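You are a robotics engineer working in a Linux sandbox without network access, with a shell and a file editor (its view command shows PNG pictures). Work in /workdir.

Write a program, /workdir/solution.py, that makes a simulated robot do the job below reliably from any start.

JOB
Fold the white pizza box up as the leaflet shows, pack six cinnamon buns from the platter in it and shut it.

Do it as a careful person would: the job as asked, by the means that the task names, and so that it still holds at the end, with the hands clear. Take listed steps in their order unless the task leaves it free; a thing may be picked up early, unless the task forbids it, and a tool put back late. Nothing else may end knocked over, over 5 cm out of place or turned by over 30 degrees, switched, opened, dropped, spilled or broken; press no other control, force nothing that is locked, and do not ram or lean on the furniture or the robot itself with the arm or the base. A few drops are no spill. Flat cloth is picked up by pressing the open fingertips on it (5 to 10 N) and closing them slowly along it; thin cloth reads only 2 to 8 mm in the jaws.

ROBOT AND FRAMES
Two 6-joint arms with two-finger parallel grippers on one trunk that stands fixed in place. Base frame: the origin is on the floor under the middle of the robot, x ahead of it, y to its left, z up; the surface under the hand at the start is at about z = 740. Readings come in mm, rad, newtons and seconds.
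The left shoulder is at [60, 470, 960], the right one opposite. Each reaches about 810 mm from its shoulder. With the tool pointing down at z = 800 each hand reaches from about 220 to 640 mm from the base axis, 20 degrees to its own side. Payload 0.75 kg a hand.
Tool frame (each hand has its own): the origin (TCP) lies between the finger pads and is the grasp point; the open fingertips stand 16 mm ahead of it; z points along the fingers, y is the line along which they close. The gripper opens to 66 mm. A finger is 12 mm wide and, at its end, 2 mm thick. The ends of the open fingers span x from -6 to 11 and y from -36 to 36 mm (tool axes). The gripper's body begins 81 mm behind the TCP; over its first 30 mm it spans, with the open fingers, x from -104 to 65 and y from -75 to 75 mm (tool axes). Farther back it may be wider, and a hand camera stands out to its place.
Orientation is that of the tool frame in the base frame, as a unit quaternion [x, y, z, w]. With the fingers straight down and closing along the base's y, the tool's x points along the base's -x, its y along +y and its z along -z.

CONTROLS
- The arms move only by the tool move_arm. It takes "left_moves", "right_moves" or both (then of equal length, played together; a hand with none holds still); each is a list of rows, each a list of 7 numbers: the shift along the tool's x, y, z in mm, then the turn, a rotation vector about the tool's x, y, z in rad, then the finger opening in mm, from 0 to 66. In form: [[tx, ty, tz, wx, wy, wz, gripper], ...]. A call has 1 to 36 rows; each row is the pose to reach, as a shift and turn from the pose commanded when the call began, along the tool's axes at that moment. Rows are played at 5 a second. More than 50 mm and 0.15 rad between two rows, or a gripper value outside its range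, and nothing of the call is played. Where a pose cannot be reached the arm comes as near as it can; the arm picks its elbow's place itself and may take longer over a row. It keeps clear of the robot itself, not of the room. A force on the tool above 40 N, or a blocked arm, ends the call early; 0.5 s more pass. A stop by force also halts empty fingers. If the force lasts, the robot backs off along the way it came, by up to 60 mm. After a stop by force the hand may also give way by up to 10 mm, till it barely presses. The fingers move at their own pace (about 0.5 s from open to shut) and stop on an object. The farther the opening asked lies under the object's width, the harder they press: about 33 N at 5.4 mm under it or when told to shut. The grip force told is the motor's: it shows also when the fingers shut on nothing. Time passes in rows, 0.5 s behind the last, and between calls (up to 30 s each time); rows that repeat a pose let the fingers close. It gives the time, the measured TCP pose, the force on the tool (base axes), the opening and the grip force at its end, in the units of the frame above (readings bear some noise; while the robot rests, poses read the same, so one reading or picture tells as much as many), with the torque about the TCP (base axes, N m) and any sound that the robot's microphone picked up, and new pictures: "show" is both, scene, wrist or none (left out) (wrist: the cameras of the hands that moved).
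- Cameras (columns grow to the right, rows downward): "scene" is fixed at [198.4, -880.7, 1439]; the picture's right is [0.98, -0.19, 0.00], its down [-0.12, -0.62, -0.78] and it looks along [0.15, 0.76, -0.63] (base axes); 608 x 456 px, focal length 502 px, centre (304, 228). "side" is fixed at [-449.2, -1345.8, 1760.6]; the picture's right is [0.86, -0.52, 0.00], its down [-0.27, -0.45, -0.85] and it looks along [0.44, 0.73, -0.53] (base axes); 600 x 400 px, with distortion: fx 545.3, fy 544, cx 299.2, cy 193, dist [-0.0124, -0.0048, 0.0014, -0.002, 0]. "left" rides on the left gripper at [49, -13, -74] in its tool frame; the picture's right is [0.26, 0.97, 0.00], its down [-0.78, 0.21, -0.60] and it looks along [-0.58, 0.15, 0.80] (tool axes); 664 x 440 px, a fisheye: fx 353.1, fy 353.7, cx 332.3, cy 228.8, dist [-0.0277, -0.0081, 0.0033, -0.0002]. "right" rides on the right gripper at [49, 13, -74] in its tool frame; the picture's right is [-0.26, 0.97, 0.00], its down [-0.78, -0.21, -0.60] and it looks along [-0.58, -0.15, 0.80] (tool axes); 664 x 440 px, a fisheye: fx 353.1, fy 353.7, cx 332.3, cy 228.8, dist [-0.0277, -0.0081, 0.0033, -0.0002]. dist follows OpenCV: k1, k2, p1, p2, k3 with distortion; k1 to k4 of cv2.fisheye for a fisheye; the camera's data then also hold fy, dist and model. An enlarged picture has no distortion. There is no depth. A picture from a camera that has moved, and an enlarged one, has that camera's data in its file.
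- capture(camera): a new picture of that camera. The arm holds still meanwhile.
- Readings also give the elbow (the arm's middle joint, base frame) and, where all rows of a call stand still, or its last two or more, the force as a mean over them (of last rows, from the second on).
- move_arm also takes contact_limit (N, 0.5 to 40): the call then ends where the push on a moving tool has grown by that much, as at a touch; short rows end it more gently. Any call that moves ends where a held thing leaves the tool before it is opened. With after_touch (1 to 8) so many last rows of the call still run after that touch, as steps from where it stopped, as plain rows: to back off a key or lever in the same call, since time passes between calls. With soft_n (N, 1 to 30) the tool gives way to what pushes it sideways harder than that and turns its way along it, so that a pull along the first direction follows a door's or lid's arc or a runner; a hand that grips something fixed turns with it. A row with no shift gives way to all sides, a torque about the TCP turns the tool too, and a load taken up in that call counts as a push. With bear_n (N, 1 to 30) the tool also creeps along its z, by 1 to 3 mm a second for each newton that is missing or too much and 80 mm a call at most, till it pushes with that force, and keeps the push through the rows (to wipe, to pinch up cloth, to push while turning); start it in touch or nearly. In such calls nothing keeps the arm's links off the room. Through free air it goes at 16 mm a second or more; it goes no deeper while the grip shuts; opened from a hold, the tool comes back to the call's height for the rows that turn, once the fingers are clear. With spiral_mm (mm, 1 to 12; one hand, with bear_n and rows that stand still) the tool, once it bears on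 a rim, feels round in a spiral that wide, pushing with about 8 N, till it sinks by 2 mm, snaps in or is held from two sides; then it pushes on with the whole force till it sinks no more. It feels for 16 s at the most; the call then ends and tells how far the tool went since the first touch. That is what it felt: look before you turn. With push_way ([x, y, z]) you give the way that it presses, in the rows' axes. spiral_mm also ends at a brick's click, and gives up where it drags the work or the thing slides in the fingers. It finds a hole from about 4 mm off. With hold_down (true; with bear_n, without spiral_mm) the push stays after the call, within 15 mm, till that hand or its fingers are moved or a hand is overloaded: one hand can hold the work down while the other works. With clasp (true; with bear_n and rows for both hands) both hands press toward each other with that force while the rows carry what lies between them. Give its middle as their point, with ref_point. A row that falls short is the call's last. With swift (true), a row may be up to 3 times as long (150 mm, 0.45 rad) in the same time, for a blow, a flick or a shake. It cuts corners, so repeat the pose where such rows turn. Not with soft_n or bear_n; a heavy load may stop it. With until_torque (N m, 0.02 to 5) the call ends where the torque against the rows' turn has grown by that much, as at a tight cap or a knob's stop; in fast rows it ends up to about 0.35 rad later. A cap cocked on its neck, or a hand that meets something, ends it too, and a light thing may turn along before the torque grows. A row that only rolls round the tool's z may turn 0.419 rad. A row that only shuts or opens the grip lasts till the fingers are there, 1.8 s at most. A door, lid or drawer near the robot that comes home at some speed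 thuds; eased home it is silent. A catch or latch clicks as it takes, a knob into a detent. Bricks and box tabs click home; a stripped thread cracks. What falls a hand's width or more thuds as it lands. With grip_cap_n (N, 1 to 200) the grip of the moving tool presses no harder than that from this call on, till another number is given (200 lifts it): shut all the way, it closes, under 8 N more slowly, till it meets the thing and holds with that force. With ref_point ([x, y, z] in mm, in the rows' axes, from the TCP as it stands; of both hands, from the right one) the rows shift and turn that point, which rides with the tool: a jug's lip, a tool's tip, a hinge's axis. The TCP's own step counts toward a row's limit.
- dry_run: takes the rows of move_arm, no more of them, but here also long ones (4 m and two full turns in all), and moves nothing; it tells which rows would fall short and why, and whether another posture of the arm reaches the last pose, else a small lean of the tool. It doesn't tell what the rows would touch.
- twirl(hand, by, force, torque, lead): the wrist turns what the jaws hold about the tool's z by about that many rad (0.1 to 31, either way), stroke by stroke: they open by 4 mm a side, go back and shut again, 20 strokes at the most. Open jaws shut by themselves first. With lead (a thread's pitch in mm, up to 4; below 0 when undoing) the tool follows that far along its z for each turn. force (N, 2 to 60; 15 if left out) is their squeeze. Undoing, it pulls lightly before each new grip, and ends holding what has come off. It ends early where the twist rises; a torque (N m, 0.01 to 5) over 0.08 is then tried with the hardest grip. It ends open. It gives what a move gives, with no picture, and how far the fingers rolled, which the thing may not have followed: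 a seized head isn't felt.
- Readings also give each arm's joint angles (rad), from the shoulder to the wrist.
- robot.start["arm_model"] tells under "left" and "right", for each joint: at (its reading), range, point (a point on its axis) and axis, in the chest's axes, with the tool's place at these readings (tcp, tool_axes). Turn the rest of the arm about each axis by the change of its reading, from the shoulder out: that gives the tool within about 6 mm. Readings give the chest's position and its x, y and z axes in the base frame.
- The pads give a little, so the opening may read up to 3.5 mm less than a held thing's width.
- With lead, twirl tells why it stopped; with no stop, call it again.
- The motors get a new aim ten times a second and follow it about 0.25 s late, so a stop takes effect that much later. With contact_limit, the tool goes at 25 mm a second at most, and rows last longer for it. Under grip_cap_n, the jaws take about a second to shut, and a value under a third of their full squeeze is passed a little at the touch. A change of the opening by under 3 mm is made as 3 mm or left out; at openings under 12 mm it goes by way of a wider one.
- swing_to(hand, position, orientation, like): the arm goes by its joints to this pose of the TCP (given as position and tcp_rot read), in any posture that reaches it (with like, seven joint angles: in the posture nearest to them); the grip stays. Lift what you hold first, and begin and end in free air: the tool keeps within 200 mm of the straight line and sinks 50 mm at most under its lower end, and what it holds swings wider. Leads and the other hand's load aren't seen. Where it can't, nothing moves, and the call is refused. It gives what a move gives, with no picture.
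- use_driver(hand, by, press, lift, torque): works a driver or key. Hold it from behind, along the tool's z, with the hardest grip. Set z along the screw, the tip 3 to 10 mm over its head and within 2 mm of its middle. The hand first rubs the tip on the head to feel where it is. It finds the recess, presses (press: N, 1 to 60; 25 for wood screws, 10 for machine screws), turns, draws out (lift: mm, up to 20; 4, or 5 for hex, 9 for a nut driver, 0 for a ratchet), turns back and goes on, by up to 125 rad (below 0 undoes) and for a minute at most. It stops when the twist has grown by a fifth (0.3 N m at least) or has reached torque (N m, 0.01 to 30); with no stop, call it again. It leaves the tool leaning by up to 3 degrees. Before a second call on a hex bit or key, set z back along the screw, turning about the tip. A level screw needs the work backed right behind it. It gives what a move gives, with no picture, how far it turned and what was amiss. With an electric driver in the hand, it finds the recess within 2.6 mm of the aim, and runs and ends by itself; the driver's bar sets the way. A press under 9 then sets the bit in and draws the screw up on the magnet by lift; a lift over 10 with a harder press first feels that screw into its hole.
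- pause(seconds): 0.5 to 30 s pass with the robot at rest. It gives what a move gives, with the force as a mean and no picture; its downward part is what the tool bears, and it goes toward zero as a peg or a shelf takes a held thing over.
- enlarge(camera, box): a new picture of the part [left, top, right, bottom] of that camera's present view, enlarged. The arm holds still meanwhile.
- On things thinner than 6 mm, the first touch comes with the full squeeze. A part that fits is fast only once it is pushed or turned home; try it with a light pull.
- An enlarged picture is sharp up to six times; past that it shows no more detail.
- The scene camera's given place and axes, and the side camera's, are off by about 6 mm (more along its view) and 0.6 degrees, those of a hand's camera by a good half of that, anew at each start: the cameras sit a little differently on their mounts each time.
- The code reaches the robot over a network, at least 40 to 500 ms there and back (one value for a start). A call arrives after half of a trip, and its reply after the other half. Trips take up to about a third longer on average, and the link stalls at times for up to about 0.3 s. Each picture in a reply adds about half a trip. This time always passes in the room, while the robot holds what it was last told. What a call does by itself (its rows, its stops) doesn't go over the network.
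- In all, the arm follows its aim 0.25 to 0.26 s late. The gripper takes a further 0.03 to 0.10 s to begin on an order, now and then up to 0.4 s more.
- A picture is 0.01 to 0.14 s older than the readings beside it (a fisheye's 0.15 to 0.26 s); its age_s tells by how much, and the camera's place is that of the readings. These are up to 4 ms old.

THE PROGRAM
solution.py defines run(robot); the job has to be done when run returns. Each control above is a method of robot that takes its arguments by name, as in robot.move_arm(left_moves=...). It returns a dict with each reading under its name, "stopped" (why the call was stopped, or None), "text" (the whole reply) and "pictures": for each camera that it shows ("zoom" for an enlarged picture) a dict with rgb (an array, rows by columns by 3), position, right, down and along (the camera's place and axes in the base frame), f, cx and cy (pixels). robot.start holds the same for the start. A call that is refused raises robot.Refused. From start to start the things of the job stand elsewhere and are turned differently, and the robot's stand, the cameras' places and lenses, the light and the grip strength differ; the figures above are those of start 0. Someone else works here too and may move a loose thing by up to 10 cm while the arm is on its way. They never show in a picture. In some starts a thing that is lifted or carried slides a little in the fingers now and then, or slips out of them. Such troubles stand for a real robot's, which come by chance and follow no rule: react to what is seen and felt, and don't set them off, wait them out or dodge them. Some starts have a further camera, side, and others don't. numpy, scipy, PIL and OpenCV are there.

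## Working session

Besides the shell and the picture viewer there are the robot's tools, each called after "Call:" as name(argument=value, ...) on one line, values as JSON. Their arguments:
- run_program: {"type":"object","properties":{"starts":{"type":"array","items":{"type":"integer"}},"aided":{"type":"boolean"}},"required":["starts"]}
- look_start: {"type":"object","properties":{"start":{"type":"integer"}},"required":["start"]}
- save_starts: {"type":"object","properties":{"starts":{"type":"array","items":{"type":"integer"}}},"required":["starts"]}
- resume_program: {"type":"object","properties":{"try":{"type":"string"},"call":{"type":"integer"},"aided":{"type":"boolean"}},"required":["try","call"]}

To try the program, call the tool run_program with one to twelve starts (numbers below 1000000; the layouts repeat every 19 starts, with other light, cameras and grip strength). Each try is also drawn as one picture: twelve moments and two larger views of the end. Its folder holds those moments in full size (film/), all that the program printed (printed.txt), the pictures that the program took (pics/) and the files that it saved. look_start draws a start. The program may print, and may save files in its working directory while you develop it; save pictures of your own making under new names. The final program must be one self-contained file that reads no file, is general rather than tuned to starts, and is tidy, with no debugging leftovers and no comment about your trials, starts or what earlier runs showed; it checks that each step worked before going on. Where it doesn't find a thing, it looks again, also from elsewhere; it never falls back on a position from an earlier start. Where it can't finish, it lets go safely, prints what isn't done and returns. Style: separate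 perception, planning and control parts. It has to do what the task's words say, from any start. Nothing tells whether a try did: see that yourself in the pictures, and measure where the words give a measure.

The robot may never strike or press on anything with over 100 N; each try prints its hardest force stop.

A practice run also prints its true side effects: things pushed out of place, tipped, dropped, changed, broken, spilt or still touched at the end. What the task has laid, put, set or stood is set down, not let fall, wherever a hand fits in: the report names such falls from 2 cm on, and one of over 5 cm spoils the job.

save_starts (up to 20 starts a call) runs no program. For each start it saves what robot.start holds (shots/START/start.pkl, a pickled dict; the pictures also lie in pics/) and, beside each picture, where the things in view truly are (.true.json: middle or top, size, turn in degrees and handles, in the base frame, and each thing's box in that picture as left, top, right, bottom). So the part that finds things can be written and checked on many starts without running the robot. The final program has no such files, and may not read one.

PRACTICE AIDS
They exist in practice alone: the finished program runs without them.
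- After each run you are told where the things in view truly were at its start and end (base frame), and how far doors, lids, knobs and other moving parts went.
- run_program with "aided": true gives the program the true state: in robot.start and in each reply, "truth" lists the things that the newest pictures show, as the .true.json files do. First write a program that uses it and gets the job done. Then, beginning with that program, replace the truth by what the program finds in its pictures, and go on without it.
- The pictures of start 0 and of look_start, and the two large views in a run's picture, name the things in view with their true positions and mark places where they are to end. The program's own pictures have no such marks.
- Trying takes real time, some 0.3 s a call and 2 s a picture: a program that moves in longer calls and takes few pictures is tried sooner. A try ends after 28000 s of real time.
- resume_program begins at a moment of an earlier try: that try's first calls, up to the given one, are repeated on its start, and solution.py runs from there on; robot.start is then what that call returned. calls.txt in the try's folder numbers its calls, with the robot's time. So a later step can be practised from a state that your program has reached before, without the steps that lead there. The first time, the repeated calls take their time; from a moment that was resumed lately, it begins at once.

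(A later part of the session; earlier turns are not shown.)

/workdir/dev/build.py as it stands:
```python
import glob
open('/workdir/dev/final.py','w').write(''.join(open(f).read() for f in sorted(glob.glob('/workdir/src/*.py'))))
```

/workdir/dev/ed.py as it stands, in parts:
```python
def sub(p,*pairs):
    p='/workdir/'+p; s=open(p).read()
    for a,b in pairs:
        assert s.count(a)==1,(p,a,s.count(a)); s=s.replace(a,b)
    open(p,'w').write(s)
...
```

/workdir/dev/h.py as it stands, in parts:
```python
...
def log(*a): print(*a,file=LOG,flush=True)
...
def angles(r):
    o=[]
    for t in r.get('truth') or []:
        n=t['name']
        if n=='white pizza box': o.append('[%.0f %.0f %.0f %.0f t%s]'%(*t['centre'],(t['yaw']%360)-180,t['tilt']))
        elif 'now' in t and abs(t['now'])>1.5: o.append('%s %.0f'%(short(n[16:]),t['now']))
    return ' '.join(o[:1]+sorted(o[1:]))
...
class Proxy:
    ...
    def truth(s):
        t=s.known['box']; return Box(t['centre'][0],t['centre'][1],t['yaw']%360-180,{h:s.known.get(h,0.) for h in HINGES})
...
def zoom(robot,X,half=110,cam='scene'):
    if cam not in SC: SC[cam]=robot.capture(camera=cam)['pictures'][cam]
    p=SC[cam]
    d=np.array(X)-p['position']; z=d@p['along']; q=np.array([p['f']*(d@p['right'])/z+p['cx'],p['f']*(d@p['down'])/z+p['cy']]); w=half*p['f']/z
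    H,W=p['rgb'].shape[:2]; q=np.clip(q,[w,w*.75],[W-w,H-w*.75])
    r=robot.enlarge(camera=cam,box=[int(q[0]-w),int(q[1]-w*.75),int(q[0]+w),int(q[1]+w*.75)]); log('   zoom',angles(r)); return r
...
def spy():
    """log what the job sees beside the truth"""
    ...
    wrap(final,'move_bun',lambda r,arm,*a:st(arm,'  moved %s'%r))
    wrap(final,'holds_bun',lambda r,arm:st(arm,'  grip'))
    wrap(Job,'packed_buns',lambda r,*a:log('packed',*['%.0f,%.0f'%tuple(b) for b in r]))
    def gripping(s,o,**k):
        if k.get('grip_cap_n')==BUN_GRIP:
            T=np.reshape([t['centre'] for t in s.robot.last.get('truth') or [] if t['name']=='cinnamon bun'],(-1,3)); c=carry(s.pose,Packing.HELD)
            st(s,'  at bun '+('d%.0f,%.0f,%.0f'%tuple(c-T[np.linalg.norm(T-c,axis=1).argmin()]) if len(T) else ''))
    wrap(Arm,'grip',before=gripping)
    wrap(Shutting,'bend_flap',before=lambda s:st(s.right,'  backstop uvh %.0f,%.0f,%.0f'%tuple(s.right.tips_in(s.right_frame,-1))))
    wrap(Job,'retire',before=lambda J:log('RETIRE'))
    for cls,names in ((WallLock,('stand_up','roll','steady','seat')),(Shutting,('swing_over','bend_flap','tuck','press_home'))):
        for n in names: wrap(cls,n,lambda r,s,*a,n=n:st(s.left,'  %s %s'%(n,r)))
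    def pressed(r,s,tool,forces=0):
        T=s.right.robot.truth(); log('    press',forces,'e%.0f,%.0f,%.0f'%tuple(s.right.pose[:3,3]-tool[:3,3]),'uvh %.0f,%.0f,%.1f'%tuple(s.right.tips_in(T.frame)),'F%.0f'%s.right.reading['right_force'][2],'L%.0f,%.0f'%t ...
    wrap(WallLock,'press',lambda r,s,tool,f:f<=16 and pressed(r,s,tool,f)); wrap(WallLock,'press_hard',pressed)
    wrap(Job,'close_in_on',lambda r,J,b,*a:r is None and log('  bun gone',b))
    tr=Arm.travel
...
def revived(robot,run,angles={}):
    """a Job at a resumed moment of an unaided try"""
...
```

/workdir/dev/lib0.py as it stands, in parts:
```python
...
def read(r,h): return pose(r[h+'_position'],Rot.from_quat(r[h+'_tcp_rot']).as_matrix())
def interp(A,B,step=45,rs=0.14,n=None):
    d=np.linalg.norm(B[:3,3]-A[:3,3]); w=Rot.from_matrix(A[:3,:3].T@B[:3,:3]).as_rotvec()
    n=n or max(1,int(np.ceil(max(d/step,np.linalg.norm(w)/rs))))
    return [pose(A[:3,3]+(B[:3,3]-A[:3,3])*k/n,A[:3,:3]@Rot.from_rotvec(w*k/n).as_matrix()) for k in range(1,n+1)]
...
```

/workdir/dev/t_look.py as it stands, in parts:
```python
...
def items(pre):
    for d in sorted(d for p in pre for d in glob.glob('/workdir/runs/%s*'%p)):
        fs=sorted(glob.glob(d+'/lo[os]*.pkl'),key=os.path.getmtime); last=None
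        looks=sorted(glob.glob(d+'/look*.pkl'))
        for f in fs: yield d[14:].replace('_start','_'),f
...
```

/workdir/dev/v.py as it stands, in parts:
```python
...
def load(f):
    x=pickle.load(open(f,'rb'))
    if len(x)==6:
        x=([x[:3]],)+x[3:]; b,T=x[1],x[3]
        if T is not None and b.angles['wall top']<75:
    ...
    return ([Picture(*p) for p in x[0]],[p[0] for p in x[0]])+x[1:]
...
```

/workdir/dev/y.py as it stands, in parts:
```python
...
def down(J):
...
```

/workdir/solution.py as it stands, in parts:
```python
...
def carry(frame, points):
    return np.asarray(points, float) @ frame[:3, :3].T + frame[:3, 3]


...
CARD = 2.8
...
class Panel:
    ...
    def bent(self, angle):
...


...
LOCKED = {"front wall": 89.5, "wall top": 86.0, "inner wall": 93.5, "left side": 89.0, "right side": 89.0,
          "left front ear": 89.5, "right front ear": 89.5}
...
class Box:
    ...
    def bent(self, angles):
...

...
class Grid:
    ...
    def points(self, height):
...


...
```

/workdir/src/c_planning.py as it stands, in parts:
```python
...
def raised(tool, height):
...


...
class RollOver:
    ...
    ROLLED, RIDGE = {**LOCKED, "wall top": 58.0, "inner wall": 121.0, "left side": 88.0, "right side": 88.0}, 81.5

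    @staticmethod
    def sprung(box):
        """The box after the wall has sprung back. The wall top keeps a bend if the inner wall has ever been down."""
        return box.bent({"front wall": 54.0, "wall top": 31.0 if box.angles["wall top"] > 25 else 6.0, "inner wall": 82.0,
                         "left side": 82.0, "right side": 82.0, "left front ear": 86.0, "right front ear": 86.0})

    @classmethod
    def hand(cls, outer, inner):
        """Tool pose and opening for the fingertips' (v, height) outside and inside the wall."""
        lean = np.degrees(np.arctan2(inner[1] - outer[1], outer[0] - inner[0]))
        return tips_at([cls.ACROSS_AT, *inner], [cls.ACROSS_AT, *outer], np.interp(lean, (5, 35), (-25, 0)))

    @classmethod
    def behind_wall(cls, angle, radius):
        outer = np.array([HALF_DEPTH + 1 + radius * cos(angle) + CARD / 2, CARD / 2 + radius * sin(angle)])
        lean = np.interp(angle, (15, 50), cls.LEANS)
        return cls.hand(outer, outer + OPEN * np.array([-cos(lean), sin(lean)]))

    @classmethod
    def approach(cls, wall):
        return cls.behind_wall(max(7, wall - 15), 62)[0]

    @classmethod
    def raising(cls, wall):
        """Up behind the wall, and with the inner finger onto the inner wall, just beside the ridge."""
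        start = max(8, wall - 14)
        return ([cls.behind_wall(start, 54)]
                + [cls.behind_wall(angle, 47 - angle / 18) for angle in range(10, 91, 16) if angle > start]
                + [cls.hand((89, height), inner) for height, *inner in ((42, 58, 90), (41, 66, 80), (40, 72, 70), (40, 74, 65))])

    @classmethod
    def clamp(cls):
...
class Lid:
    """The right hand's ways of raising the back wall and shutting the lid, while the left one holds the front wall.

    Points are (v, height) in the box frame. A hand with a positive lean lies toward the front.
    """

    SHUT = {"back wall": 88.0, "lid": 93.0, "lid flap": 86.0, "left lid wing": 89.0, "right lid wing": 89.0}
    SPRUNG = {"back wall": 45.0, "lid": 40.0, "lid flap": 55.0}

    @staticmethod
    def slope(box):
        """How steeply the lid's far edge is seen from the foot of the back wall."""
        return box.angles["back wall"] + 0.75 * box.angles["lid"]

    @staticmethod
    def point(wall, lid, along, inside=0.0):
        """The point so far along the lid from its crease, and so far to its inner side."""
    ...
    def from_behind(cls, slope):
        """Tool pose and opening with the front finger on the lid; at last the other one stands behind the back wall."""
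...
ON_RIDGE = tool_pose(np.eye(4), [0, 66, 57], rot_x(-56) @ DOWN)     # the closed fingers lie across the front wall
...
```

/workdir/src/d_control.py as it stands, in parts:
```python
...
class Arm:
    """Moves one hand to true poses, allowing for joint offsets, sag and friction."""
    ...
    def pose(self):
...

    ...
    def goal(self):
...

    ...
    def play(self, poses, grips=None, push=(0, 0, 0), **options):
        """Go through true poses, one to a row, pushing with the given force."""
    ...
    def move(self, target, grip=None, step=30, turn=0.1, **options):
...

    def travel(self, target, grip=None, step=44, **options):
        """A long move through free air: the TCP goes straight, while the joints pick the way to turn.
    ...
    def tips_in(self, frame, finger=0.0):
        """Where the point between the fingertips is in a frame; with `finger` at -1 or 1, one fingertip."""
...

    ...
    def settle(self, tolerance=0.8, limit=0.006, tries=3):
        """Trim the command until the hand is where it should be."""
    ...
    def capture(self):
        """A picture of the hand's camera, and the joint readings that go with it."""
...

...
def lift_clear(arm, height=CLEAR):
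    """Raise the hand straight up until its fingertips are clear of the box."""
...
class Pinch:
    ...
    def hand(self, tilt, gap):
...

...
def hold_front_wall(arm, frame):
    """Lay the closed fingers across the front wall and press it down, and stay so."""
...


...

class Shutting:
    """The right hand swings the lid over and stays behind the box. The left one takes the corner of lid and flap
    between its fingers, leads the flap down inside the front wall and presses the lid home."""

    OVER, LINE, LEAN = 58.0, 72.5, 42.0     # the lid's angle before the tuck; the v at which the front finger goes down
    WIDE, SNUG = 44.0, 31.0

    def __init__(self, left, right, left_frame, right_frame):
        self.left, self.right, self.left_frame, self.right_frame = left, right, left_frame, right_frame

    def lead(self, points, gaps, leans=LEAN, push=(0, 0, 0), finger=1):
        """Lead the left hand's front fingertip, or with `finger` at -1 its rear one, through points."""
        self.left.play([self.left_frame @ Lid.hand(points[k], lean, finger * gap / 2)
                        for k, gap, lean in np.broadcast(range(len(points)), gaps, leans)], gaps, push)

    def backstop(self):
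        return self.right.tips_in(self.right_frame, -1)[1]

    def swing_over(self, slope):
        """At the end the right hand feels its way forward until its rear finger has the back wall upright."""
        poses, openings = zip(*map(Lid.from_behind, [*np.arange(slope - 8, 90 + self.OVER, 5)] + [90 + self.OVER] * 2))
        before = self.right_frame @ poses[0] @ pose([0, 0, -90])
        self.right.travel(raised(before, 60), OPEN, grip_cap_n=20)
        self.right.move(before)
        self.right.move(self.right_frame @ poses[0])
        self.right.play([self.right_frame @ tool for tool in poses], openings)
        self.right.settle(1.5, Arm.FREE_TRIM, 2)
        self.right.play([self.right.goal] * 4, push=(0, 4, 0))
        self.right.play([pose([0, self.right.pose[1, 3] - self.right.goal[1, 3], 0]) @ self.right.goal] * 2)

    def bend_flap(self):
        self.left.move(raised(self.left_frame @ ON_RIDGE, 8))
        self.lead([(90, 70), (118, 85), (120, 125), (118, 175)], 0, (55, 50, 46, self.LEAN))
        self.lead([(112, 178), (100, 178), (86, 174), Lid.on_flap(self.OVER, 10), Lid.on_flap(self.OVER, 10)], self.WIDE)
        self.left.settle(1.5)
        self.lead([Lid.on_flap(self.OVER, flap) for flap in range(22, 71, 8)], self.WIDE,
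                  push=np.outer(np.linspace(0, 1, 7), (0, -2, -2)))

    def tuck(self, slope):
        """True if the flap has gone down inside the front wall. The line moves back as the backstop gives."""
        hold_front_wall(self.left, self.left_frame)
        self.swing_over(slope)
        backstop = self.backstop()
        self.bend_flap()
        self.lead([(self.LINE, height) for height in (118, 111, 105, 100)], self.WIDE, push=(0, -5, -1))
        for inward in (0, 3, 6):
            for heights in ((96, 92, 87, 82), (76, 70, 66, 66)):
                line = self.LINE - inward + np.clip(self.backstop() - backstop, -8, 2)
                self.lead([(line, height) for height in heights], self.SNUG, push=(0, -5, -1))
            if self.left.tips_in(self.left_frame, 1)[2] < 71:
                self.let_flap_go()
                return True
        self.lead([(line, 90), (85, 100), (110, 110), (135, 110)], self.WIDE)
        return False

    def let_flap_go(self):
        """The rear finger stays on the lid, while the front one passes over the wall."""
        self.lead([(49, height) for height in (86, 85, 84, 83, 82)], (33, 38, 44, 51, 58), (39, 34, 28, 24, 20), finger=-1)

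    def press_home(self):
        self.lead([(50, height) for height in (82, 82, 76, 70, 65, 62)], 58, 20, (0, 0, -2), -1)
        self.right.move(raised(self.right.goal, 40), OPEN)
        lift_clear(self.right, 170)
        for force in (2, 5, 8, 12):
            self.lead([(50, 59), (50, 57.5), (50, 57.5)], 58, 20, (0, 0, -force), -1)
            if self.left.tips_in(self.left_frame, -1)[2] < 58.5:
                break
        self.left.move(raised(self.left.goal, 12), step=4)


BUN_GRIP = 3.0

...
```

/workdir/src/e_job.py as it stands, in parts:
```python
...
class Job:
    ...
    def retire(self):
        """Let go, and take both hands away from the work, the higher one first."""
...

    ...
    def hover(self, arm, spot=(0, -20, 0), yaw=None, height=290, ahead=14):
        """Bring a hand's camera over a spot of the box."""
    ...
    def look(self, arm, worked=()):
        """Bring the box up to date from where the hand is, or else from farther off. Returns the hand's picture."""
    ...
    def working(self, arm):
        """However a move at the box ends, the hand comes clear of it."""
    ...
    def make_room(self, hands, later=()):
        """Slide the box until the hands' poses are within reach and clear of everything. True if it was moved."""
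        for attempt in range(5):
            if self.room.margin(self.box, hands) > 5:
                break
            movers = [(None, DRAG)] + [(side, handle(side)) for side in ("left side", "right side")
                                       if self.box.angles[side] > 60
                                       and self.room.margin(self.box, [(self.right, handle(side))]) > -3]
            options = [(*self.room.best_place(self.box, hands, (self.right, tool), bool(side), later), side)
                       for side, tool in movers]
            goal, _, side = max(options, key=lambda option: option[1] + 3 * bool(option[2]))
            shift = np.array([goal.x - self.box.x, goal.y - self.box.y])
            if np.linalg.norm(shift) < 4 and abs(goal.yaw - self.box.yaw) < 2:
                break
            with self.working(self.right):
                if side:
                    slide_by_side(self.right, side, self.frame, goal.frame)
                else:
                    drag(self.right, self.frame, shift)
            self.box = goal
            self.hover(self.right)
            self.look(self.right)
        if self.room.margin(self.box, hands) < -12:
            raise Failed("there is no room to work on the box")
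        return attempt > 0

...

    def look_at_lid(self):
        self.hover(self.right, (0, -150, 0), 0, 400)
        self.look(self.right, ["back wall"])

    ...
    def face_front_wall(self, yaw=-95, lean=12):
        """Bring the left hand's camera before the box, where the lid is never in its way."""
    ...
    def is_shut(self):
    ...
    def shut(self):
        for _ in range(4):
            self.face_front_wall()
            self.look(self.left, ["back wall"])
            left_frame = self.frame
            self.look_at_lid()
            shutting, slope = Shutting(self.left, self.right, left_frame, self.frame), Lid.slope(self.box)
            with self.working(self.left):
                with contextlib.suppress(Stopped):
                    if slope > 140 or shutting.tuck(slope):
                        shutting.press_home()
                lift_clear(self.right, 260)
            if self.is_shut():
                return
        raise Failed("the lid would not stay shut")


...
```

```bash
cd /workdir && sed -n 175,321p src/a_geometry.py; grep -n "def lid_is_down" -A32 src/b_perception.py; grep -n "def track_box" -B2 -A52 src/b_perception.py
```

```text
        edges = [(*side, z, False) for side in sides for z in (0, CARD)]
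        edges += [(a, b, -n, CARD, True) for hole in holes for a, b, n in self.sides_of(np.array(hole, float))]
        points, tangents, normals, in_hole = [], [], [], []
        for a, b, normal, z, hole in edges:
            count = int(np.linalg.norm(b - a) / self.SPACING)
            for share in (np.arange(count) + 1) / (count + 1):
                points.append([*(a + share * (b - a)), z])
                tangents.append([*unit(b - a), 0])
                normals.append([*normal, 0])
                in_hole.append(hole)
        self.points, self.tangents, self.normals, self.in_hole = map(np.array, (points, tangents, normals, in_hole))

    @staticmethod
    def sides_of(corners):
        sides = []
        for a, b in zip(corners, np.roll(corners, -1, 0)):
            normal = unit([b[1] - a[1], a[0] - b[0]])
            sides.append((a, b, normal * np.sign(normal @ (a - corners.mean(0)))))
        return sides

    def bent(self, angle):
        axes = np.stack([self.outward, np.cross([0, 0, 1], self.outward), [0, 0, 1]], 1)
        rotation = axes @ rot_y(-angle) @ axes.T
        return pose(self.hinge - rotation @ self.hinge, rotation)


def blank_panels():
    def strip(name, parent, near, far, near_half, far_half, creases):
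        corners = [(-near_half, near), (near_half, near), (far_half, far), (-far_half, far)]
        return Panel(name, parent, (0, near), (0, np.sign(far - near)), corners, creases)

    slots = [[(s * 37.7, 78), (s * 74.7, 78), (s * 74.7, 82.8), (s * 37.7, 82.8)] for s in (-1, 1)]
    base = [(s * HALF_WIDTH, t * HALF_DEPTH) for s, t in ((-1, -1), (1, -1), (1, 1), (-1, 1))]
    panels = [Panel("base", None, (0, 0), (1, 0), base, range(4), slots),
              strip("front wall", "base", HALF_DEPTH, 140, 102.8, 102.8, (0, 2)),
              strip("wall top", "front wall", 140, 147, 99, 99, (0, 2)),
              strip("inner wall", "wall top", 147, 197.5, 98.8, 96.0, (0,)),
              strip("back wall", "base", -HALF_DEPTH, LID_HINGE, 101.6, 101.6, (0, 2)),
              strip("lid", "back wall", LID_HINGE, LID_HINGE - LID_DEPTH, LID_HALF_WIDTH, LID_HALF_WIDTH, range(4)),
              strip("lid flap", "lid", LID_HINGE - LID_DEPTH, -347.5, 93.3, 81, (0,))]
    side = [(HALF_WIDTH, -83.6), (HALF_WIDTH, 83.6), (155.0, 83.6), (155.0, -83.6)]
    ear = [(105.4, 83.6), (153.1, 83.6), (153.1, 123.0), (143.1, 143.2), (105.4, 143.2)]
    wing = [(LID_HALF_WIDTH, -146), (LID_HALF_WIDTH, -296.5), (142.7, -278.2), (142.7, -194.8), (133.1, -176.8),
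            (124.1, -163.3), (115.0, -153.4), (106.7, -147.6)]
    tab = [(38.3, 197.5), (74.8, 197.5), (71.5, 200.6), (41.2, 200.6)]
    for hand, s in (("right", -1), ("left", 1)):
        panels += [Panel(f"{hand} side", "base", (s * HALF_WIDTH, 0), (s, 0), np.multiply(side, (s, 1)), (0, 1, 3)),
                   Panel(f"{hand} lid wing", "lid", (s * LID_HALF_WIDTH, 0), (s, 0), np.multiply(wing, (s, 1)), (0,)),
                   Panel(f"{hand} tab", "inner wall", (0, 197.5), (0, 1), np.multiply(tab, (s, 1)), (0,))]
        panels += [Panel(f"{hand} {end} ear", f"{hand} side", (0, t * 83.6), (0, t), np.multiply(ear, (s, t)), (0,))
                   for end, t in (("front", 1), ("back", -1))]
    return {panel.name: panel for panel in panels}


PANELS = blank_panels()
HINGES = [name for name in PANELS if name != "base" and not name.endswith("tab")]
LOCKED = {"front wall": 89.5, "wall top": 86.0, "inner wall": 93.5, "left side": 89.0, "right side": 89.0,
          "left front ear": 89.5, "right front ear": 89.5}


def hanging_on(names):
    """The named panels and all that hang on them."""
    found = []
    for name, panel in PANELS.items():
        if name in names or panel.parent in found:
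            found.append(name)
    return found


class Box:
    """Where the box stands and how far each of its creases is bent."""

    def __init__(self, x, y, yaw, angles=None):
        self.x, self.y, self.yaw = x, y, yaw
        self.angles = dict(angles or dict.fromkeys(HINGES, 0.0))

    @property
    def frame(self):
        return on_table(self.x, self.y, self.yaw)

    def moved(self, x, y, yaw):
        return Box(x, y, yaw, self.angles)

    def bent(self, angles):
        return Box(self.x, self.y, self.yaw, {**self.angles, **angles})

    def is_loose(self, hinge):
        """Whether to look for a change in a crease: not while it is flat, nor once the inner wall is rolled over it.

        The wall top is too narrow to tell its angle by sight.
        """
        if hinge == "wall top" or hinge in LOCKED and self.angles["wall top"] > 50:
            return False
        return bool(self.angles[hinge]) or hinge.endswith("ear") and self.angles[PANELS[hinge].parent] > 60

    def panel_frames(self):
        frames = {None: self.frame}
        for name, panel in PANELS.items():
            frames[name] = frames[panel.parent] @ panel.bent(self.angles.get(name, 0.0))
        return frames

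    def corners(self, names=PANELS):
        frames = self.panel_frames()
        return np.concatenate([carry(frames[name], PANELS[name].corners) for name in names])

    def first_hits(self, origin, rays):
        """For each ray: the distance to the card, and how white it looks there. Steep outer faces may lie in shade."""
        frames = self.panel_frames()
        nearest, white = np.full(len(rays), np.inf), np.zeros(len(rays))
        for name, panel in PANELS.items():
            planes = panel.planes @ np.linalg.inv(frames[name])
            slope = rays @ planes[:, :3].T
            crossing = -(planes @ [*origin, 1]) / np.where(abs(slope) < 1e-9, 1e-9, slope)
            entries = np.where(slope < 0, crossing, -np.inf)
            entry, leaving = entries.max(1), np.where(slope >= 0, crossing, np.inf).min(1)
            hit = (entry < leaving) & (entry > 0) & (entry < nearest)
            shaded = (np.arange(len(planes)) == 1) & (planes[:, 2] < 0.3)
            nearest[hit], white[hit] = entry[hit], (panel.white - shaded / 2)[entries.argmax(1)[hit]]
        return nearest, white

    def is_near(self, points, margin):
        """Which of the points lie, seen from above, no farther than this outside the card's outline."""
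        outline = cv2.convexHull(np.float32(self.corners()[:, :2]))
        return np.array([cv2.pointPolygonTest(outline, (float(x), float(y)), True) > -margin for x, y, _ in points], bool)

    def footprint(self, grid, margin=0.0):
        """Mask of the cells of a table grid that lie under the card."""
        mask = np.zeros(grid.shape, np.uint8)
        for name in PANELS:
            cells = np.round(grid.cells(self.corners([name])) * 16).astype(np.int32)
            cv2.fillConvexPoly(mask, cv2.convexHull(cells), 1, shift=4)
        return cv2.distanceTransform(1 - mask, cv2.DIST_L2, 3) * grid.step <= margin


class Grid:
    """Square cells over a part of the table; columns run along x and rows along y."""

    def __init__(self, x_range, y_range, step):
        self.origin, self.step = np.array([x_range[0], y_range[0]], float), step
        self.xy = np.stack(np.meshgrid(np.arange(*x_range, step), np.arange(*y_range, step)), -1)
        self.shape = self.xy.shape[:2]

    def cells(self, points):
        return (np.asarray(points)[..., :2] - self.origin) / self.step

    def points(self, height):
        return np.dstack([self.xy, np.full(self.shape, height)])
240:def lid_is_down(picture, box, frame):
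241-    """Seen from the front, a lid that stands ajar shows its shaded flap where a shut one has its lit rim."""
242-    strips = carry(frame, [[(u, v, WALL + CARD) for u in range(-60, 61, 10)] for v in (71, 55, 45, 30)])
243-    rim, *middle = np.median(picture.sample(picture.rgb[..., 1], picture.pixels(strips)), 1)
244-    return box.angles["back wall"] + box.angles["lid"] > 165 and 0.75 < rim / max(middle) < 1.2
245-
246-
247-def card_likeness(rgb):
248-    """From -1 for wood to 1 for white card, by the colours of a table that shows some of both."""
249-    blueness = (rgb[..., 2] + 2) / (rgb[..., 0] + 2)
250-    lit = blueness[rgb.max(-1) > 0.5 * np.percentile(rgb.max(-1), 95)]
251-    wood, card = np.percentile(lit, [20, 88])
252-    return np.clip((2 * blueness - wood - card) / max(card - wood, 0.1) * 2, -1, 1)
253-
254-
255-def find_blank(picture, box):
256-    """Look all over the table for the outline of the box. Returns the best place and its score."""
257-    rgb, shown = picture.from_above(WORK_AREA, TABLE + CARD)
258-    likeness = np.float32(card_likeness(rgb) * shown)
259-    patch, best, best_score = Grid((-390, 391), (-390, 391), WORK_AREA.step), box, -1
260-    for yaw in range(-90, 91, 2):
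261-        turned = box.moved(0, 0, yaw)
262-        inside = turned.footprint(patch)
263-        rim = turned.footprint(patch, 14) & ~inside
264-        template = np.float32(inside / inside.sum() - rim / rim.sum()) / 2
265-        scores = cv2.filter2D(likeness, -1, template, borderType=cv2.BORDER_CONSTANT)
266-        if scores.max() > best_score:
267-            best_score, best = scores.max(), box.moved(*WORK_AREA.xy.reshape(-1, 2)[scores.argmax()], yaw)
268-    return best, best_score
269-
270-
271-def sight_blank(picture, box):
272-    """Correct the place of a camera that may be some degrees off by the outline of the flat blank.
219-
220-
221:def track_box(pictures, box, worked=(), shift=20, turn=5):
222-    """The box as the pictures show it, given roughly where it is; None if they don't match.
223-
224-    The hinges named in `worked` may have any angle and have to be in sight. Beside the box comes the
225-    frame in which the hand that took the first picture will meet it.
226-    """
227-    starts = [box]
228-    for names in ([name for name in PANELS if name not in hanging_on(worked)], PANELS)[:1 + bool(worked)]:
229-        start = search_place(pictures, box, names, shift, turn)
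230-        if all(np.hypot(start.x - other.x, start.y - other.y) + 2 * abs(start.yaw - other.yaw) > 5 for other in starts):
231-            starts.append(start)
232-    box, frame, votes = max((fit_box(pictures, start, worked) for start in starts),
233-                            key=lambda fit: np.sum(np.concatenate(list(fit[2].values())) - 0.5))
234-    agreement = np.concatenate(list(votes.values()))
235-    flaps = [np.concatenate([votes[name] for name in hanging_on([hinge])]) for hinge in worked]
236-    seen = all(flap.sum() > 5 and flap.mean() > 0.45 for flap in flaps)
237-    return (box, frame) if seen and agreement.sum() > 45 and agreement.mean() > 0.68 else None
238-
239-
240-def lid_is_down(picture, box, frame):
241-    """Seen from the front, a lid that stands ajar shows its shaded flap where a shut one has its lit rim."""
242-    strips = carry(frame, [[(u, v, WALL + CARD) for u in range(-60, 61, 10)] for v in (71, 55, 45, 30)])
243-    rim, *middle = np.median(picture.sample(picture.rgb[..., 1], picture.pixels(strips)), 1)
244-    return box.angles["back wall"] + box.angles["lid"] > 165 and 0.75 < rim / max(middle) < 1.2
245-
246-
247-def card_likeness(rgb):
248-    """From -1 for wood to 1 for white card, by the colours of a table that shows some of both."""
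249-    blueness = (rgb[..., 2] + 2) / (rgb[..., 0] + 2)
250-    lit = blueness[rgb.max(-1) > 0.5 * np.percentile(rgb.max(-1), 95)]
251-    wood, card = np.percentile(lit, [20, 88])
252-    return np.clip((2 * blueness - wood - card) / max(card - wood, 0.1) * 2, -1, 1)
253-
254-
255-def find_blank(picture, box):
256-    """Look all over the table for the outline of the box. Returns the best place and its score."""
257-    rgb, shown = picture.from_above(WORK_AREA, TABLE + CARD)
258-    likeness = np.float32(card_likeness(rgb) * shown)
259-    patch, best, best_score = Grid((-390, 391), (-390, 391), WORK_AREA.step), box, -1
260-    for yaw in range(-90, 91, 2):
261-        turned = box.moved(0, 0, yaw)
262-        inside = turned.footprint(patch)
263-        rim = turned.footprint(patch, 14) & ~inside
264-        template = np.float32(inside / inside.sum() - rim / rim.sum()) / 2
265-        scores = cv2.filter2D(likeness, -1, template, borderType=cv2.BORDER_CONSTANT)
266-        if scores.max() > best_score:
267-            best_score, best = scores.max(), box.moved(*WORK_AREA.xy.reshape(-1, 2)[scores.argmax()], yaw)
268-    return best, best_score
269-
270-
271-def sight_blank(picture, box):
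272-    """Correct the place of a camera that may be some degrees off by the outline of the flat blank.
273-
```

```bash
cd /workdir && sed -n 120,220p src/b_perception.py; cat dev/x_peek81.py; cat runs/093_start81/calls.txt | sed -n '1036,1135p' | cut -c1-110 | awk 'NR%3==1'
```

```text
        inside, outside = (self.picture.sample(self.picture.whiteness, pixels + k * width * self.normals, 0)
                           for k in (-1, 1))
        drop = (inside - outside) / np.maximum(inside, 0.3)
        return np.where(self.picture.shows(pixels), np.clip((drop - 0.15) / 0.35, 0.7 * self.least, 1), 0.3)

    def measure(self, reach):
        """How far the picture's edges lie from the points, and which were found."""
        offsets, fall = self.picture.steps(self.picture.whiteness, self.pixels, self.normals, reach)
        return offsets, (fall > 0.04) & self.picture.shows(self.pixels + self.normals * offsets[:, None])

    def agreement(self):
        offsets, found = self.measure(3)
        return np.maximum(found & (abs(offsets) < 1.2), self.least)


def fit_edges(pictures, box, hinges, spread, reaches):
    """Fit each camera's place (6 numbers), the box's place (3) and some hinges to the pictures' edges.

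    `spread` is how far each number may be off. The pictures take the fitted places. Returns the box and the covariance.
    """
    places, spread = [picture.place for picture in pictures], np.asarray(spread, float)

    def state(change):
        twists, (x, y, yaw, *turns) = np.split(change * spread, [6 * len(places)])
        angles = {name: box.angles[name] + turn for name, turn in zip(hinges, turns)}
        return (box.moved(box.x + x, box.y + y, box.yaw + yaw).bent(angles),
                [place @ from_twist(twist) for place, twist in zip(places, twists.reshape(-1, 6))])

    def shifts(views, change):
        moved, cameras = state(change)
        frames = moved.panel_frames()
        return np.concatenate([edges.shifts(frames, camera) for edges, camera in zip(views, cameras)])

    fitted, change, information = box, np.zeros(len(spread)), np.eye(len(spread))
    for reach in reaches:
        views = [Edges(picture, fitted) for picture in pictures]
        offsets, found = np.hstack([edges.measure(reach) for edges in views])
        slopes = np.stack([shifts(views, change + 0.01 * axis) / 0.01 for axis in np.eye(len(change))], 1)
        step, scale = np.zeros(len(change)), max(0.4, reach / 4)
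        for _ in range(5):
            weights = found / (scale ** 2 + (slopes @ step - offsets) ** 2) / 4
            information = slopes.T @ (slopes * weights[:, None]) + np.eye(len(change))
            step = np.linalg.solve(information, slopes.T @ (weights * offsets) - change)
        change = change + step
        fitted, cameras = state(change)
        for picture, camera in zip(pictures, cameras):
            picture.place = camera
    return fitted, np.linalg.inv(information) * np.outer(spread, spread)


def search_place(pictures, box, names, shift, turn, count=8):
    """The place near the given one at which the named panels best match the pictures."""
    shifts = np.array(list(itertools.product(*[np.linspace(-shift, shift, 2 * count + 1)] * 2, [0])))
    yaws = box.yaw + np.linspace(-turn, turn, 2 * count + 1)
    scores = np.zeros((len(yaws), len(shifts)))
    for picture in pictures:
        edges = Edges(picture, box, names)
        local = carry(np.linalg.inv(box.frame), edges.points)
        width = max(2.0, 0.7 * shift / count * picture.lens[0] / np.linalg.norm(box.frame[:3, 3] - picture.place[:3, 3]))
        scores += [edges.contrast(picture.pixels(carry(on_table(box.x, box.y, yaw), local) + shifts[:, None]), width).sum(1)
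                   for yaw in yaws]
    row, column = np.unravel_index(scores.argmax(), scores.shape)
    return box.moved(box.x + shifts[column, 0], box.y + shifts[column, 1], yaws[row])


def search_angle(pictures, box, hinge, worked):
    """The box with the angle of this hinge that best matches the pictures. If it wasn't worked, it has likely moved little."""
    names = [name for name in hanging_on([hinge]) if name == hinge or name not in worked]

    def score(angle, width):
        views = [Edges(picture, box.bent({hinge: angle}), names) for picture in pictures]
        matches = [np.maximum(edges.contrast(edges.pixels, width), edges.contrast(edges.pixels, 2)) for edges in views]
        return np.sum(np.concatenate(matches) - 0.4) - (hinge not in worked) * 0.15 * abs(angle - box.angles[hinge])

    rough = sorted(range(0, 113, 4), key=lambda angle: -score(angle, 5))[:2]
    best = max({angle + step for angle in rough for step in range(-2, 3)}, key=lambda angle: score(angle, 2))
    return box.bent({hinge: best}) if score(best, 2) > 3 else box


def fit_box(pictures, box, worked):
    """Fit the box's place and angles from a rough start. Returns the box, its frame, and each panel's agreeing points."""
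    places = [picture.place for picture in pictures]
    spread = ([1.0] * 3 + [0.002] * 3) * len(pictures) + [8, 8, 2]
    doubtful = [PANELS[name].parent for name in worked if name.endswith("front ear")] + list(worked)
    for _ in range(2):
        for hinge in doubtful:
            box = search_angle(pictures, box, hinge, worked)
        loose = [name for name in HINGES if name in worked or box.is_loose(name)]
        box = fit_edges(pictures, box, loose, spread + [4] * len(loose), (6, 5, 4, 3, 2))[0]
        views = [Edges(picture, box) for picture in pictures]
        votes = {name: np.concatenate([edges.agreement[edges.owners == name] for edges in views]) for name in PANELS}
        doubtful = [name for name in loose if name in worked or len(votes[name]) > 5 and votes[name].mean() < 0.35]
        frame = places[0] @ np.linalg.inv(pictures[0].place) @ box.frame
        for picture, place in zip(pictures, places):
            picture.place = place
        if not doubtful:
            break
    return box, frame, votes


import sys; sys.path.insert(0,'/workdir/dev')
from h import *
spy()
def run(robot):
    st0=pickle.load(open('/workdir/shots/81/start.pkl','rb'))
    robot.start.setdefault('pictures',{})
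    for k,v in st0['pictures'].items(): robot.start['pictures'].setdefault(k,v)
    J=revived(robot,'093_start81'); R=J.robot
    log(robot.start['left_force'],robot.start['left_grasp_force'])
    for c in ('scene','left'): R.capture(camera=c)
    T=R.truth()
    for cam in ('scene',): zoom(R,carry(T.frame,[0,20,60]),150,cam)
    for A in (J.left,J.right): log(A.side,A.tips_in(T.frame,1),A.tips_in(T.frame,-1),A.gap)
1036 1616.5 s move_arm
1039 1620.6 s move_arm
1042 1625.3 s move_arm
1045 1630.0 s move_arm
1048 1636.8 s move_arm
1051 1642.1 s move_arm
1054 1650.9 s move_arm
1057 1654.4 s move_arm
1060 1658.8 s move_arm
1063 1663.2 s move_arm
1066 1667.6 s move_arm
1069 1671.8 s move_arm
1072 1675.3 s move_arm
1075 1679.5 s move_arm
1078 1685.5 s move_arm
1081 1694.4 s move_arm
1084 1698.2 s move_arm
1087 1706.9 s move_arm
1090 1710.3 s move_arm
1093 1713.8 s move_arm
1096 1717.6 s move_arm
1099 1725.8 s move_arm
1102 1731.0 s move_arm
1105 1739.2 s move_arm
1108 1748.1 s move_arm
1111 1765.3 s move_arm
1114 1770.9 s move_arm
1117 1778.8 s move_arm
1120 1783.6 s move_arm
1123 1788.9 s move_arm
1126 1792.8 s move_arm
1129 1801.2 s move_arm
1132 1807.0 s move_arm
1135 1814.1 s move_arm
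```

```bash
cd /workdir && cat dev/ed.py && cat > /tmp/e1.py <<'EOF'
import sys; sys.path.insert(0,'/workdir/dev')
from ed import *
sub('src/c_planning.py',
('''    @classmethod
    def on_flap(cls, lid, flap):''','''    @classmethod
    def at_wall(cls, wall):
        """Tool pose and opening with the closed fingertips behind the back wall."""
        return cls.hand(cls.point(wall, 0, -10, -CARD), np.interp(wall, (40, 90), (-56, -42))), 0

    @classmethod
    def swing(cls, box):
        """The right hand's way to stand the back wall up, and the lid's angle after it.

        A lid that has kept a bend would only bend on under a finger, so then the wall itself is pushed.
        """
        wall, lid = box.angles["back wall"], box.angles["lid"]
        if lid > 25:
            return [cls.at_wall(angle) for angle in (*np.arange(wall - 9, 88, 6), 90, 90)], min(lid, 72)
        return [cls.from_behind(slope) for slope in (*np.arange(cls.slope(box) - 8, 148, 5), 148, 148)], cls.OVER

    @classmethod
    def on_flap(cls, lid, flap):'''),
('''    @classmethod
    def key_poses(cls, left, right):
        return ([(left, tool) for tool in (ON_RIDGE,''','''    @classmethod
    def bending(cls, lid, flap):
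        """The left hand's way onto the flap, and on with it until it points inside the front wall."""
        met, over = (lid, flap + 4), max(lid, cls.OVER)
        stages = [*np.linspace((lid, 22), met, 4), *np.linspace(met, (over, 70 + 2.4 * (over - cls.OVER)), 5)[1:]]
        return [cls.on_flap(*stage) for stage in stages]

    @classmethod
    def key_poses(cls, left, right):
        return ([(left, tool) for tool in (ON_RIDGE,'''),
('''    SPRUNG = {"back wall": 45.0, "lid": 40.0, "lid flap": 55.0}
''','''    SPRUNG = {"back wall": 48.0, "lid": 50.0, "lid flap": 55.0}
    OVER = 58.0         # the lid's angle at which its flap is bent in
'''))
s=open('src/d_control.py').read()
a=s.index('class Shutting:'); b=s.index('BUN_GRIP = 3.0')
new='''class Shutting:
    """The right hand swings the lid over and stays behind the box. The left one takes the corner of lid and flap
    between its fingers, leads the flap down inside the front wall and presses the lid home."""

    LINE, LEAN = 72.5, 42.0         # the v at which the front finger goes down, and the hand's lean on the way
    WIDE, SNUG = 44.0, 31.0

    def __init__(self, left, right, left_frame, right_frame):
        self.left, self.right, self.left_frame, self.right_frame = left, right, left_frame, right_frame

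    def lead(self, points, gaps, leans=LEAN, push=(0, 0, 0), finger=1):
        """Lead the left hand's front fingertip, or with `finger` at -1 its rear one, through points."""
        self.left.play([self.left_frame @ Lid.hand(points[k], lean, finger * gap / 2)
                        for k, gap, lean in np.broadcast(range(len(points)), gaps, leans)], gaps, push)

    def height(self, finger):
        return self.left.tips_in(self.left_frame, finger)[2]

    def backstop(self):
        return self.right.tips_in(self.right_frame, -1)[1]

    def get_behind(self, path):
        poses, openings = zip(*path)
        before = self.right_frame @ poses[0] @ pose([0, 0, -90])
        self.right.travel(raised(before, 60), openings[0], grip_cap_n=20)
        self.right.move(before)
        self.right.move(self.right_frame @ poses[0])
        self.right.play([self.right_frame @ tool for tool in poses], openings)
        self.right.settle(1.5, Arm.FREE_TRIM, 2)

    def swing_over(self, path):
        """While the left hand holds the box, the right one at last feels its way forward until the back wall is upright."""
        hold_front_wall(self.left, self.left_frame)
        self.get_behind(path)
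        self.right.play([self.right.goal] * 4, push=(0, 4, 0))
        self.right.play([pose([0, self.right.pose[1, 3] - self.right.goal[1, 3], 0]) @ self.right.goal] * 2)
        self.left.move(raised(self.left_frame @ ON_RIDGE, 8))
        self.lead([(90, 70), (118, 85), (120, 125), (118, 175)], 0, (55, 50, 46, self.LEAN))

    def bend_flap(self, lid, flap):
        """Returns the height at which the front fingertip has come to the line."""
        above, path = Lid.on_flap(lid, 10), Lid.bending(lid, flap)
        self.lead([(112, 178), (100, 178), above + (12, 22), above, above], self.WIDE)
        self.left.settle(1.5)
        self.lead(path, self.WIDE, push=np.outer(np.linspace(0, 1, len(path)), (0, -2, -2)))
        return path[-1][1]

    def tuck(self, box):
        """True if the flap has gone down inside the front wall. The line moves back as the backstop gives."""
        path, lid = Lid.swing(box)
        if Lid.slope(box) < 125:
            self.swing_over(path)
        else:
            self.get_behind(path)
            self.left.travel(self.left_frame @ Lid.hand((118, 175), self.LEAN), 0, grip_cap_n=20)
        backstop = self.backstop()
        top = self.bend_flap(lid, box.angles["lid flap"])
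        self.lead([(self.LINE, min(height, top)) for height in (118, 111, 105, 100)], self.WIDE, push=(0, -5, -1))
        for inward in (0, 3, 6):
            for heights in ((96, 92, 87, 82), (76, 70, 66, 66)):
                line = self.LINE - inward + np.clip(self.backstop() - backstop, -8, 2)
                self.lead([(line, min(height, top)) for height in heights], self.SNUG, push=(0, -5, -1))
            if self.height(1) < 71:
                self.let_flap_go(line)
                return True
        self.lead([(line, 90), (85, 100), (110, 110), (135, 110)], self.WIDE)
        return False

    def let_flap_go(self, line):
        """As the hand stands up, its rear finger takes the lid farther down. Then the front one passes over the wall."""
        self.lead([(line + ahead, 66) for ahead in (0.5, 1, 1.5, 2, 2)], self.SNUG, (37, 31, 25, 20, 20), (0, -3, -1))
        self.lead([(line - 27, 77)] * 4, (38, 44, 51, 58), 20, (0, 0, -1), -1)

    def press_home(self):
        """A lid that doesn't follow the finger stands on its flap, and is not forced."""
        self.lead([(48, height) for height in (77, 77, 72, 67)], 58, 20, (0, 0, -2), -1)
        if self.height(-1) > 79:
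            return
        self.lead([(50, 64), (50, 62)], 58, 20, (0, 0, -2), -1)
        self.right.move(self.right.goal @ pose([0, 0, -40]))
        lift_clear(self.right, 170)
        for force in (2, 5, 8, 12):
            self.lead([(50, 59), (50, 57.5), (50, 57.5)], 58, 20, (0, 0, -force), -1)
            if self.height(-1) < 58.5:
                break
        self.left.move(raised(self.left.goal, 12), step=4)


'''
open('src/d_control.py','w').write(s[:a]+new+s[b:])
sub('src/e_job.py',
('''        for _ in range(4):
            self.face_front_wall()
            self.look(self.left, ["back wall"])
            left_frame = self.frame
            self.look_at_lid()
            shutting, slope = Shutting(self.left, self.right, left_frame, self.frame), Lid.slope(self.box)
            with self.working(self.left):
                with contextlib.suppress(Stopped):
                    if slope > 140 or shutting.tuck(slope):
''','''        for attempt in range(5):
            worked = ["back wall", "lid"][:1 + bool(attempt)]
            self.face_front_wall()
            self.look(self.left, worked)
            left_frame = self.frame
            self.look_at_lid(worked)
            shutting = Shutting(self.left, self.right, left_frame, self.frame)
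            with self.working(self.left):
                with contextlib.suppress(Stopped):
                    if Lid.is_low(self.box) or shutting.tuck(self.box):
'''),
('''    def look_at_lid(self):
        self.hover(self.right, (0, -150, 0), 0, 400)
        self.look(self.right, ["back wall"])''','''    def look_at_lid(self, worked=("back wall",)):
        self.hover(self.right, (0, -150, 0), 0, 400)
        self.look(self.right, worked)'''))
sub('src/c_planning.py',
('''    @staticmethod
    def point(wall, lid, along''','''    @staticmethod
    def is_low(box):
        """Whether the flap reaches below the top of the front wall."""
        return box.angles["back wall"] + box.angles["lid"] > 165

    @staticmethod
    def point(wall, lid, along'''))
EOF
python3 /tmp/e1.py && python3 dev/build.py && cat > dev/x_shut81.py <<'EOF'
import sys; sys.path.insert(0,'/workdir/dev')
from h import *
spy()
def run(robot):
    t=robot.start['t']
    st0=pickle.load(open('/workdir/shots/81/start.pkl','rb'))
    robot.start.setdefault('pictures',{})
    for k,v in st0['pictures'].items(): robot.start['pictures'].setdefault(k,v)
    J=revived(robot,'093_start81'); R=J.robot
    R.capture(camera='scene'); R.capture(camera='left'); R.capture(camera='side')
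    common={**LOCKED,'left lid wing':90.,'right lid wing':90.,'left back ear':87.,'right back ear':87.}
    J.box=R.truth().bent({**common,'back wall':26.,'lid':0.,'lid flap':46.}); J.frame=J.box.frame
    for n in ('get_behind','bend_flap','let_flap_go','press_home'):
        def w(n,f):
            def g(s,*a):
                if n=='let_flap_go': zoom(R,carry(J.box.frame,[0,0,70]),190)
                r=f(s,*a); zoom(R,carry(J.box.frame,[0,0,70]),190); return r
            return g
        setattr(Shutting,n,w(n,getattr(Shutting,n)))
    ld=Shutting.lead
    def lead(s,p,*a,**k):
        ld(s,p,*a,**k); log('     lead to',np.round(p[-1]),'front',s.left.tips_in(s.left_frame,1),'rear',s.left.tips_in(s.left_frame,-1),'back %.1f'%s.backstop(),'F%.0f,%.0f,%.0f'%tuple(s.left.reading['left_force']))
    Shutting.lead=lead
    try:
        if t>1650:
            J.retire(); J.is_shut()
        J.shut()
    except Exception: log(traceback.format_exc())
EOF
cp dev/x_shut81.py solution.py; sed -i "s/wrap(Shutting,'bend_flap',before=lambda s:/wrap(Shutting,'bend_flap',before=lambda s,*a:/" dev/h.py; grep -n "bend_flap" dev/h.py | cut -c1-150
```

```text
def sub(p,*pairs):
    p='/workdir/'+p; s=open(p).read()
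    for a,b in pairs:
        assert s.count(a)==1,(p,a,s.count(a)); s=s.replace(a,b)
    open(p,'w').write(s)
def between(p,a,b,new):
    p='/workdir/'+p; s=open(p).read(); i=s.index(a); j=s.index(b,i) if b else len(s)
    open(p,'w').write(s[:i]+new+s[j:])
126:    wrap(Shutting,'bend_flap',before=lambda s,*a:st(s.right,'  backstop uvh %.0f,%.0f,%.0f'%tuple(s.right.tips_in(s.right_frame,-1))))
128:    for cls,names in ((WallLock,('stand_up','roll','steady','seat')),(Shutting,('swing_over','bend_flap','tuck','press_home'))):
```

```bash
cd /workdir && python3 - <<'EOF'
import sys; sys.path.insert(0,'/workdir/dev')
from ed import *
sub('src/e_job.py',
('''        for attempt in range(5):
            worked = ["back wall", "lid"][:1 + bool(attempt)]
            self.face_front_wall()
            self.look(self.left, worked)
            left_frame = self.frame
            self.look_at_lid(worked)
''','''        for _ in range(5):
            worked = ["back wall", "lid"] if self.box.angles["lid"] > 15 else ["back wall"]
            self.face_front_wall()
            self.look(self.left, worked)
            left_frame = self.frame
            self.look_at_lid(worked)
'''))
EOF
python3 dev/build.py
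```

```text
(no output)
```

Call:
resume_program(try="093_start81", call=1040, aided=true)

```text
start 81: the program ran to its end; ended at 1688 s after 47 calls; force stops 0; side effects: none; picture: runs/102_start81/film.png
truly, at the start (base frame, mm): white pizza box middle [394.0, -260.0, 741.0], turned 158.0 degrees; cinnamon bun middle [428.0, 146.0, 762.0], turned 2.0 degrees; white pizza box inside top [394.0, -261.0, 743.0], turned 158.0 degrees; cinnamon bun middle [258.0, 133.0, 762.0], turned 94.0 degrees; cinnamon bun middle [265.0, 49.0, 762.0], turned 161.0 degrees; cinnamon bun middle [343.0, 140.0, 762.0], turned -132.0 degrees; cinnamon bun middle [434.0, 62.0, 762.0], turned 69.0 degrees; cinnamon bun middle [349.0, 56.0, 762.0], turned -65.0 degrees; platter middle [346.0, 98.0, 745.0], turned -86.0 degrees; white pizza box front wall middle [436.0, -155.0, 741.0], turned to -0.0 degrees (shut 90.0, open 0.0); white pizza box right front ear middle [317.0, -108.0, 741.0], turned to -0.0 degrees (shut 90.0, open 0.0); white pizza box right side middle [275.0, -213.0, 741.0], turned to 0.0 degrees (shut 90.0, open 0.0); white pizza box wall top middle [447.0, -127.0, 741.0], turned to -0.0 degrees (shut 90.0, open 0.0); white pizza box inner wall middle [458.0, -99.0, 741.0], turned to -0.0 degrees (shut 90.0, open 0.0); white pizza box back wall middle [353.0, -365.0, 741.0], turned to -0.0 degrees (shut 90.0, open 0.0); white pizza box right back ear middle [234.0, -317.0, 741.0], turned to 0.0 degrees (shut 90.0, open 0.0)
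truly, at the end (base frame, mm): white pizza box middle [311.0, -92.0, 741.0], turned -174.0 degrees; cinnamon bun middle [372.0, -128.0, 755.0], turned -93.0 degrees; white pizza box inside top [311.0, -94.0, 743.0], turned -174.0 degrees; cinnamon bun middle [254.0, -136.0, 755.0], turned 87.0 degrees; cinnamon bun middle [308.0, -132.0, 755.0], turned -143.0 degrees; cinnamon bun middle [362.0, -57.0, 755.0], turned 5.0 degrees; cinnamon bun middle [249.0, -68.0, 755.0], turned -122.0 degrees; cinnamon bun middle [299.0, -65.0, 755.0], turned 78.0 degrees; white pizza box wall top middle [302.0, -9.0, 795.0], turned to 82.5 degrees (shut 90.0, open 0.0); white pizza box lid middle [311.0, -99.0, 794.0], turned to 92.8 degrees (shut 90.0, open 0.0); platter middle [346.0, 95.0, 745.0], turned -85.0 degrees; white pizza box front wall middle [302.0, -5.0, 768.0], turned to 89.5 degrees (shut 90.0, open 0.0); white pizza box back wall middle [320.0, -179.0, 768.0], turned to 87.7 degrees (shut 90.0, open 0.0); white pizza box inner wall middle [303.0, -13.0, 769.0], turned to 96.7 degrees (shut 90.0, open 0.0); white pizza box lid flap middle [303.0, -17.0, 771.0], turned to 87.0 degrees (shut 90.0, open 0.0); white pizza box left back ear middle [391.0, -168.0, 768.0], turned to 89.6 degrees (shut 90.0, open 0.0)
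truly, parts that move: white pizza box front wall turns from 90 (shut) to 0 (open) degrees: -0 at the start, -0 to 90.5 on the way, 89.5 at the end; white pizza box right front ear turns from 90 (shut) to 0 (open) degrees: -0 at the start, -0 to 90.1 on the way, 89.6 at the end; white pizza box right side turns from 90 (shut) to 0 (open) degrees: 0 at the start, 0 to 89 on the way, 89 at the end; white pizza box wall top turns from 90 (shut) to 0 (open) degrees: -0 at the start, -0 to 83.8 on the way, 82.5 at the end; white pizza box inner wall turns from 90 (shut) to 0 (open) degrees: -0 at the start, -0 to 96.8 on the way, 96.7 at the end; white pizza box back wall turns from 90 (shut) to 0 (open) degrees: -0 at the start, -0 to 90.5 on the way, 87.7 at the end; white pizza box right back ear turns from 90 (shut) to 0 (open) degrees: 0 at the start, 0 to 90 on the way, 89.4 at the end; white pizza box left front ear turns from 90 (shut) to 0 (open) degrees: 89.6 at the start, 89.6 to 89.6 on the way, 89.6 at the end
```

```bash
cd /workdir && cut -c1-220 runs/102_start81/log.txt
```

```text
look 6 l t1625 [312 -101 6] d10,1,-0 z0.3 a-0.0,0.0 wt 86/82
look 9 r t1631 [312 -101 6] d11,1,-0 z0.4 a-0.0,0.0 wt 86/82
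   zoom [312 -101 741 6 t0] bw 90 fw 90 iw 97 l 58 lbe 90 lf 46 rfe 90 wt 84
     lead to [118 175] front [  1.9 117.  177.8] rear [  1.9 117.  177.8] back -87.6 F1,1,-6
  swing_over None l t1657 e2,-1,3 F1,1,-6 g 0.0 16.5 [310 -97 741 6 t0] bw 90 l 55 lbe 90 lf 46 llw 90 ls 89 rbe 90 rlw 92
  backstop uvh 1,-88,46 r t1654 e1,0,0 F2,-4,-6 g 62.2 2.2 [312 -101 741 6 t0] bw 90 fw 90 iw 96 l 58 lbe 90 lf 46 rfe 90 wt 84
     lead to [ 74. 152.] front [  1.4  73.8 154.6] rear [  1.7  41.5 183.9] back -87.6 F-5,9,2
     lead to [ 72. 126.] front [ -0.6  73.6 125.1] rear [ -0.5  40.9 154.3] back -87.6 F-6,10,4
  bend_flap 126.3429375023615 l t1662 e-1,1,-1 F-6,10,4 g 43.8 0.8 [310 -96 741 6 t0] bw 90 l 58 lbe 90 lf 80 llw 90 rbe 90 rlw 92 wt 82
   zoom [310 -96 741 6 t0] bw 90 l 58 lbe 90 lf 81 llw 90 rbe 90 rlw 92 wt 82
     lead to [ 72. 100.] front [-1.  72.4 99.7] rear [ -0.8  39.5 129.3] back -87.6 F1,1,7
     lead to [72. 82.] front [-1.3 73.6 81. ] rear [ -1.3  49.9 102.2] back -87.6 F-0,4,7
     lead to [72. 66.] front [-0.8 74.7 63.5] rear [-0.7 51.  84.6] back -87.6 F-3,6,6
   zoom [311 -96 741 6 t0] bw 89 fw 90 iw 97 l 79 lbe 90 lf 111 rbe 90 wt 82
     lead to [74. 66.] front [ 2.2 76.9 65.4] rear [ 2.2 46.8 76.3] back -87.6 F-7,17,3
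     lead to [46. 77.] front [-1.6 98.8 57.8] rear [-2.  44.2 77.8] back -87.6 F6,-13,-3
   zoom [311 -92 741 6 t0] bw 87 fw 90 iw 97 l 84 lbe 89 lf 92 rbe 89 wt 82
  tuck True l t1670 e-2,-1,1 F6,-13,-3 g 58.2 0.4 [311 -92 741 6 t0] bw 87 fw 90 iw 97 l 84 lbe 89 lf 92 rbe 89 wt 82
     lead to [48 67] front [ -1.9 102.2  46. ] rear [-2.3 47.5 65.7] back -87.6 F0,-2,5
     lead to [50 62] front [ -1.9 103.4  40.8] rear [-2.4 48.8 60.7] back -87.6 F-1,-1,5
     lead to [50. 58.] front [ -2.1 103.8  36.6] rear [-2.4 49.1 56.5] back -107.8 F0,-2,5
  press_home None l t1677 e-1,-2,0 F0,0,-6 g 58.0 0.2 [311 -92 741 6 t0] fw 90 iw 97 l 93 lf 87 llw 90 ls 89 rfe 90 wt 82
   zoom [311 -92 741 6 t0] fw 90 iw 97 l 93 lf 87 llw 90 ls 89 rfe 90 wt 82
is_shut True 90+83 [311 -92 741 6 t0] bw 88 fw 90 iw 97 l 93 lbe 90 lf 87 wt 82
```

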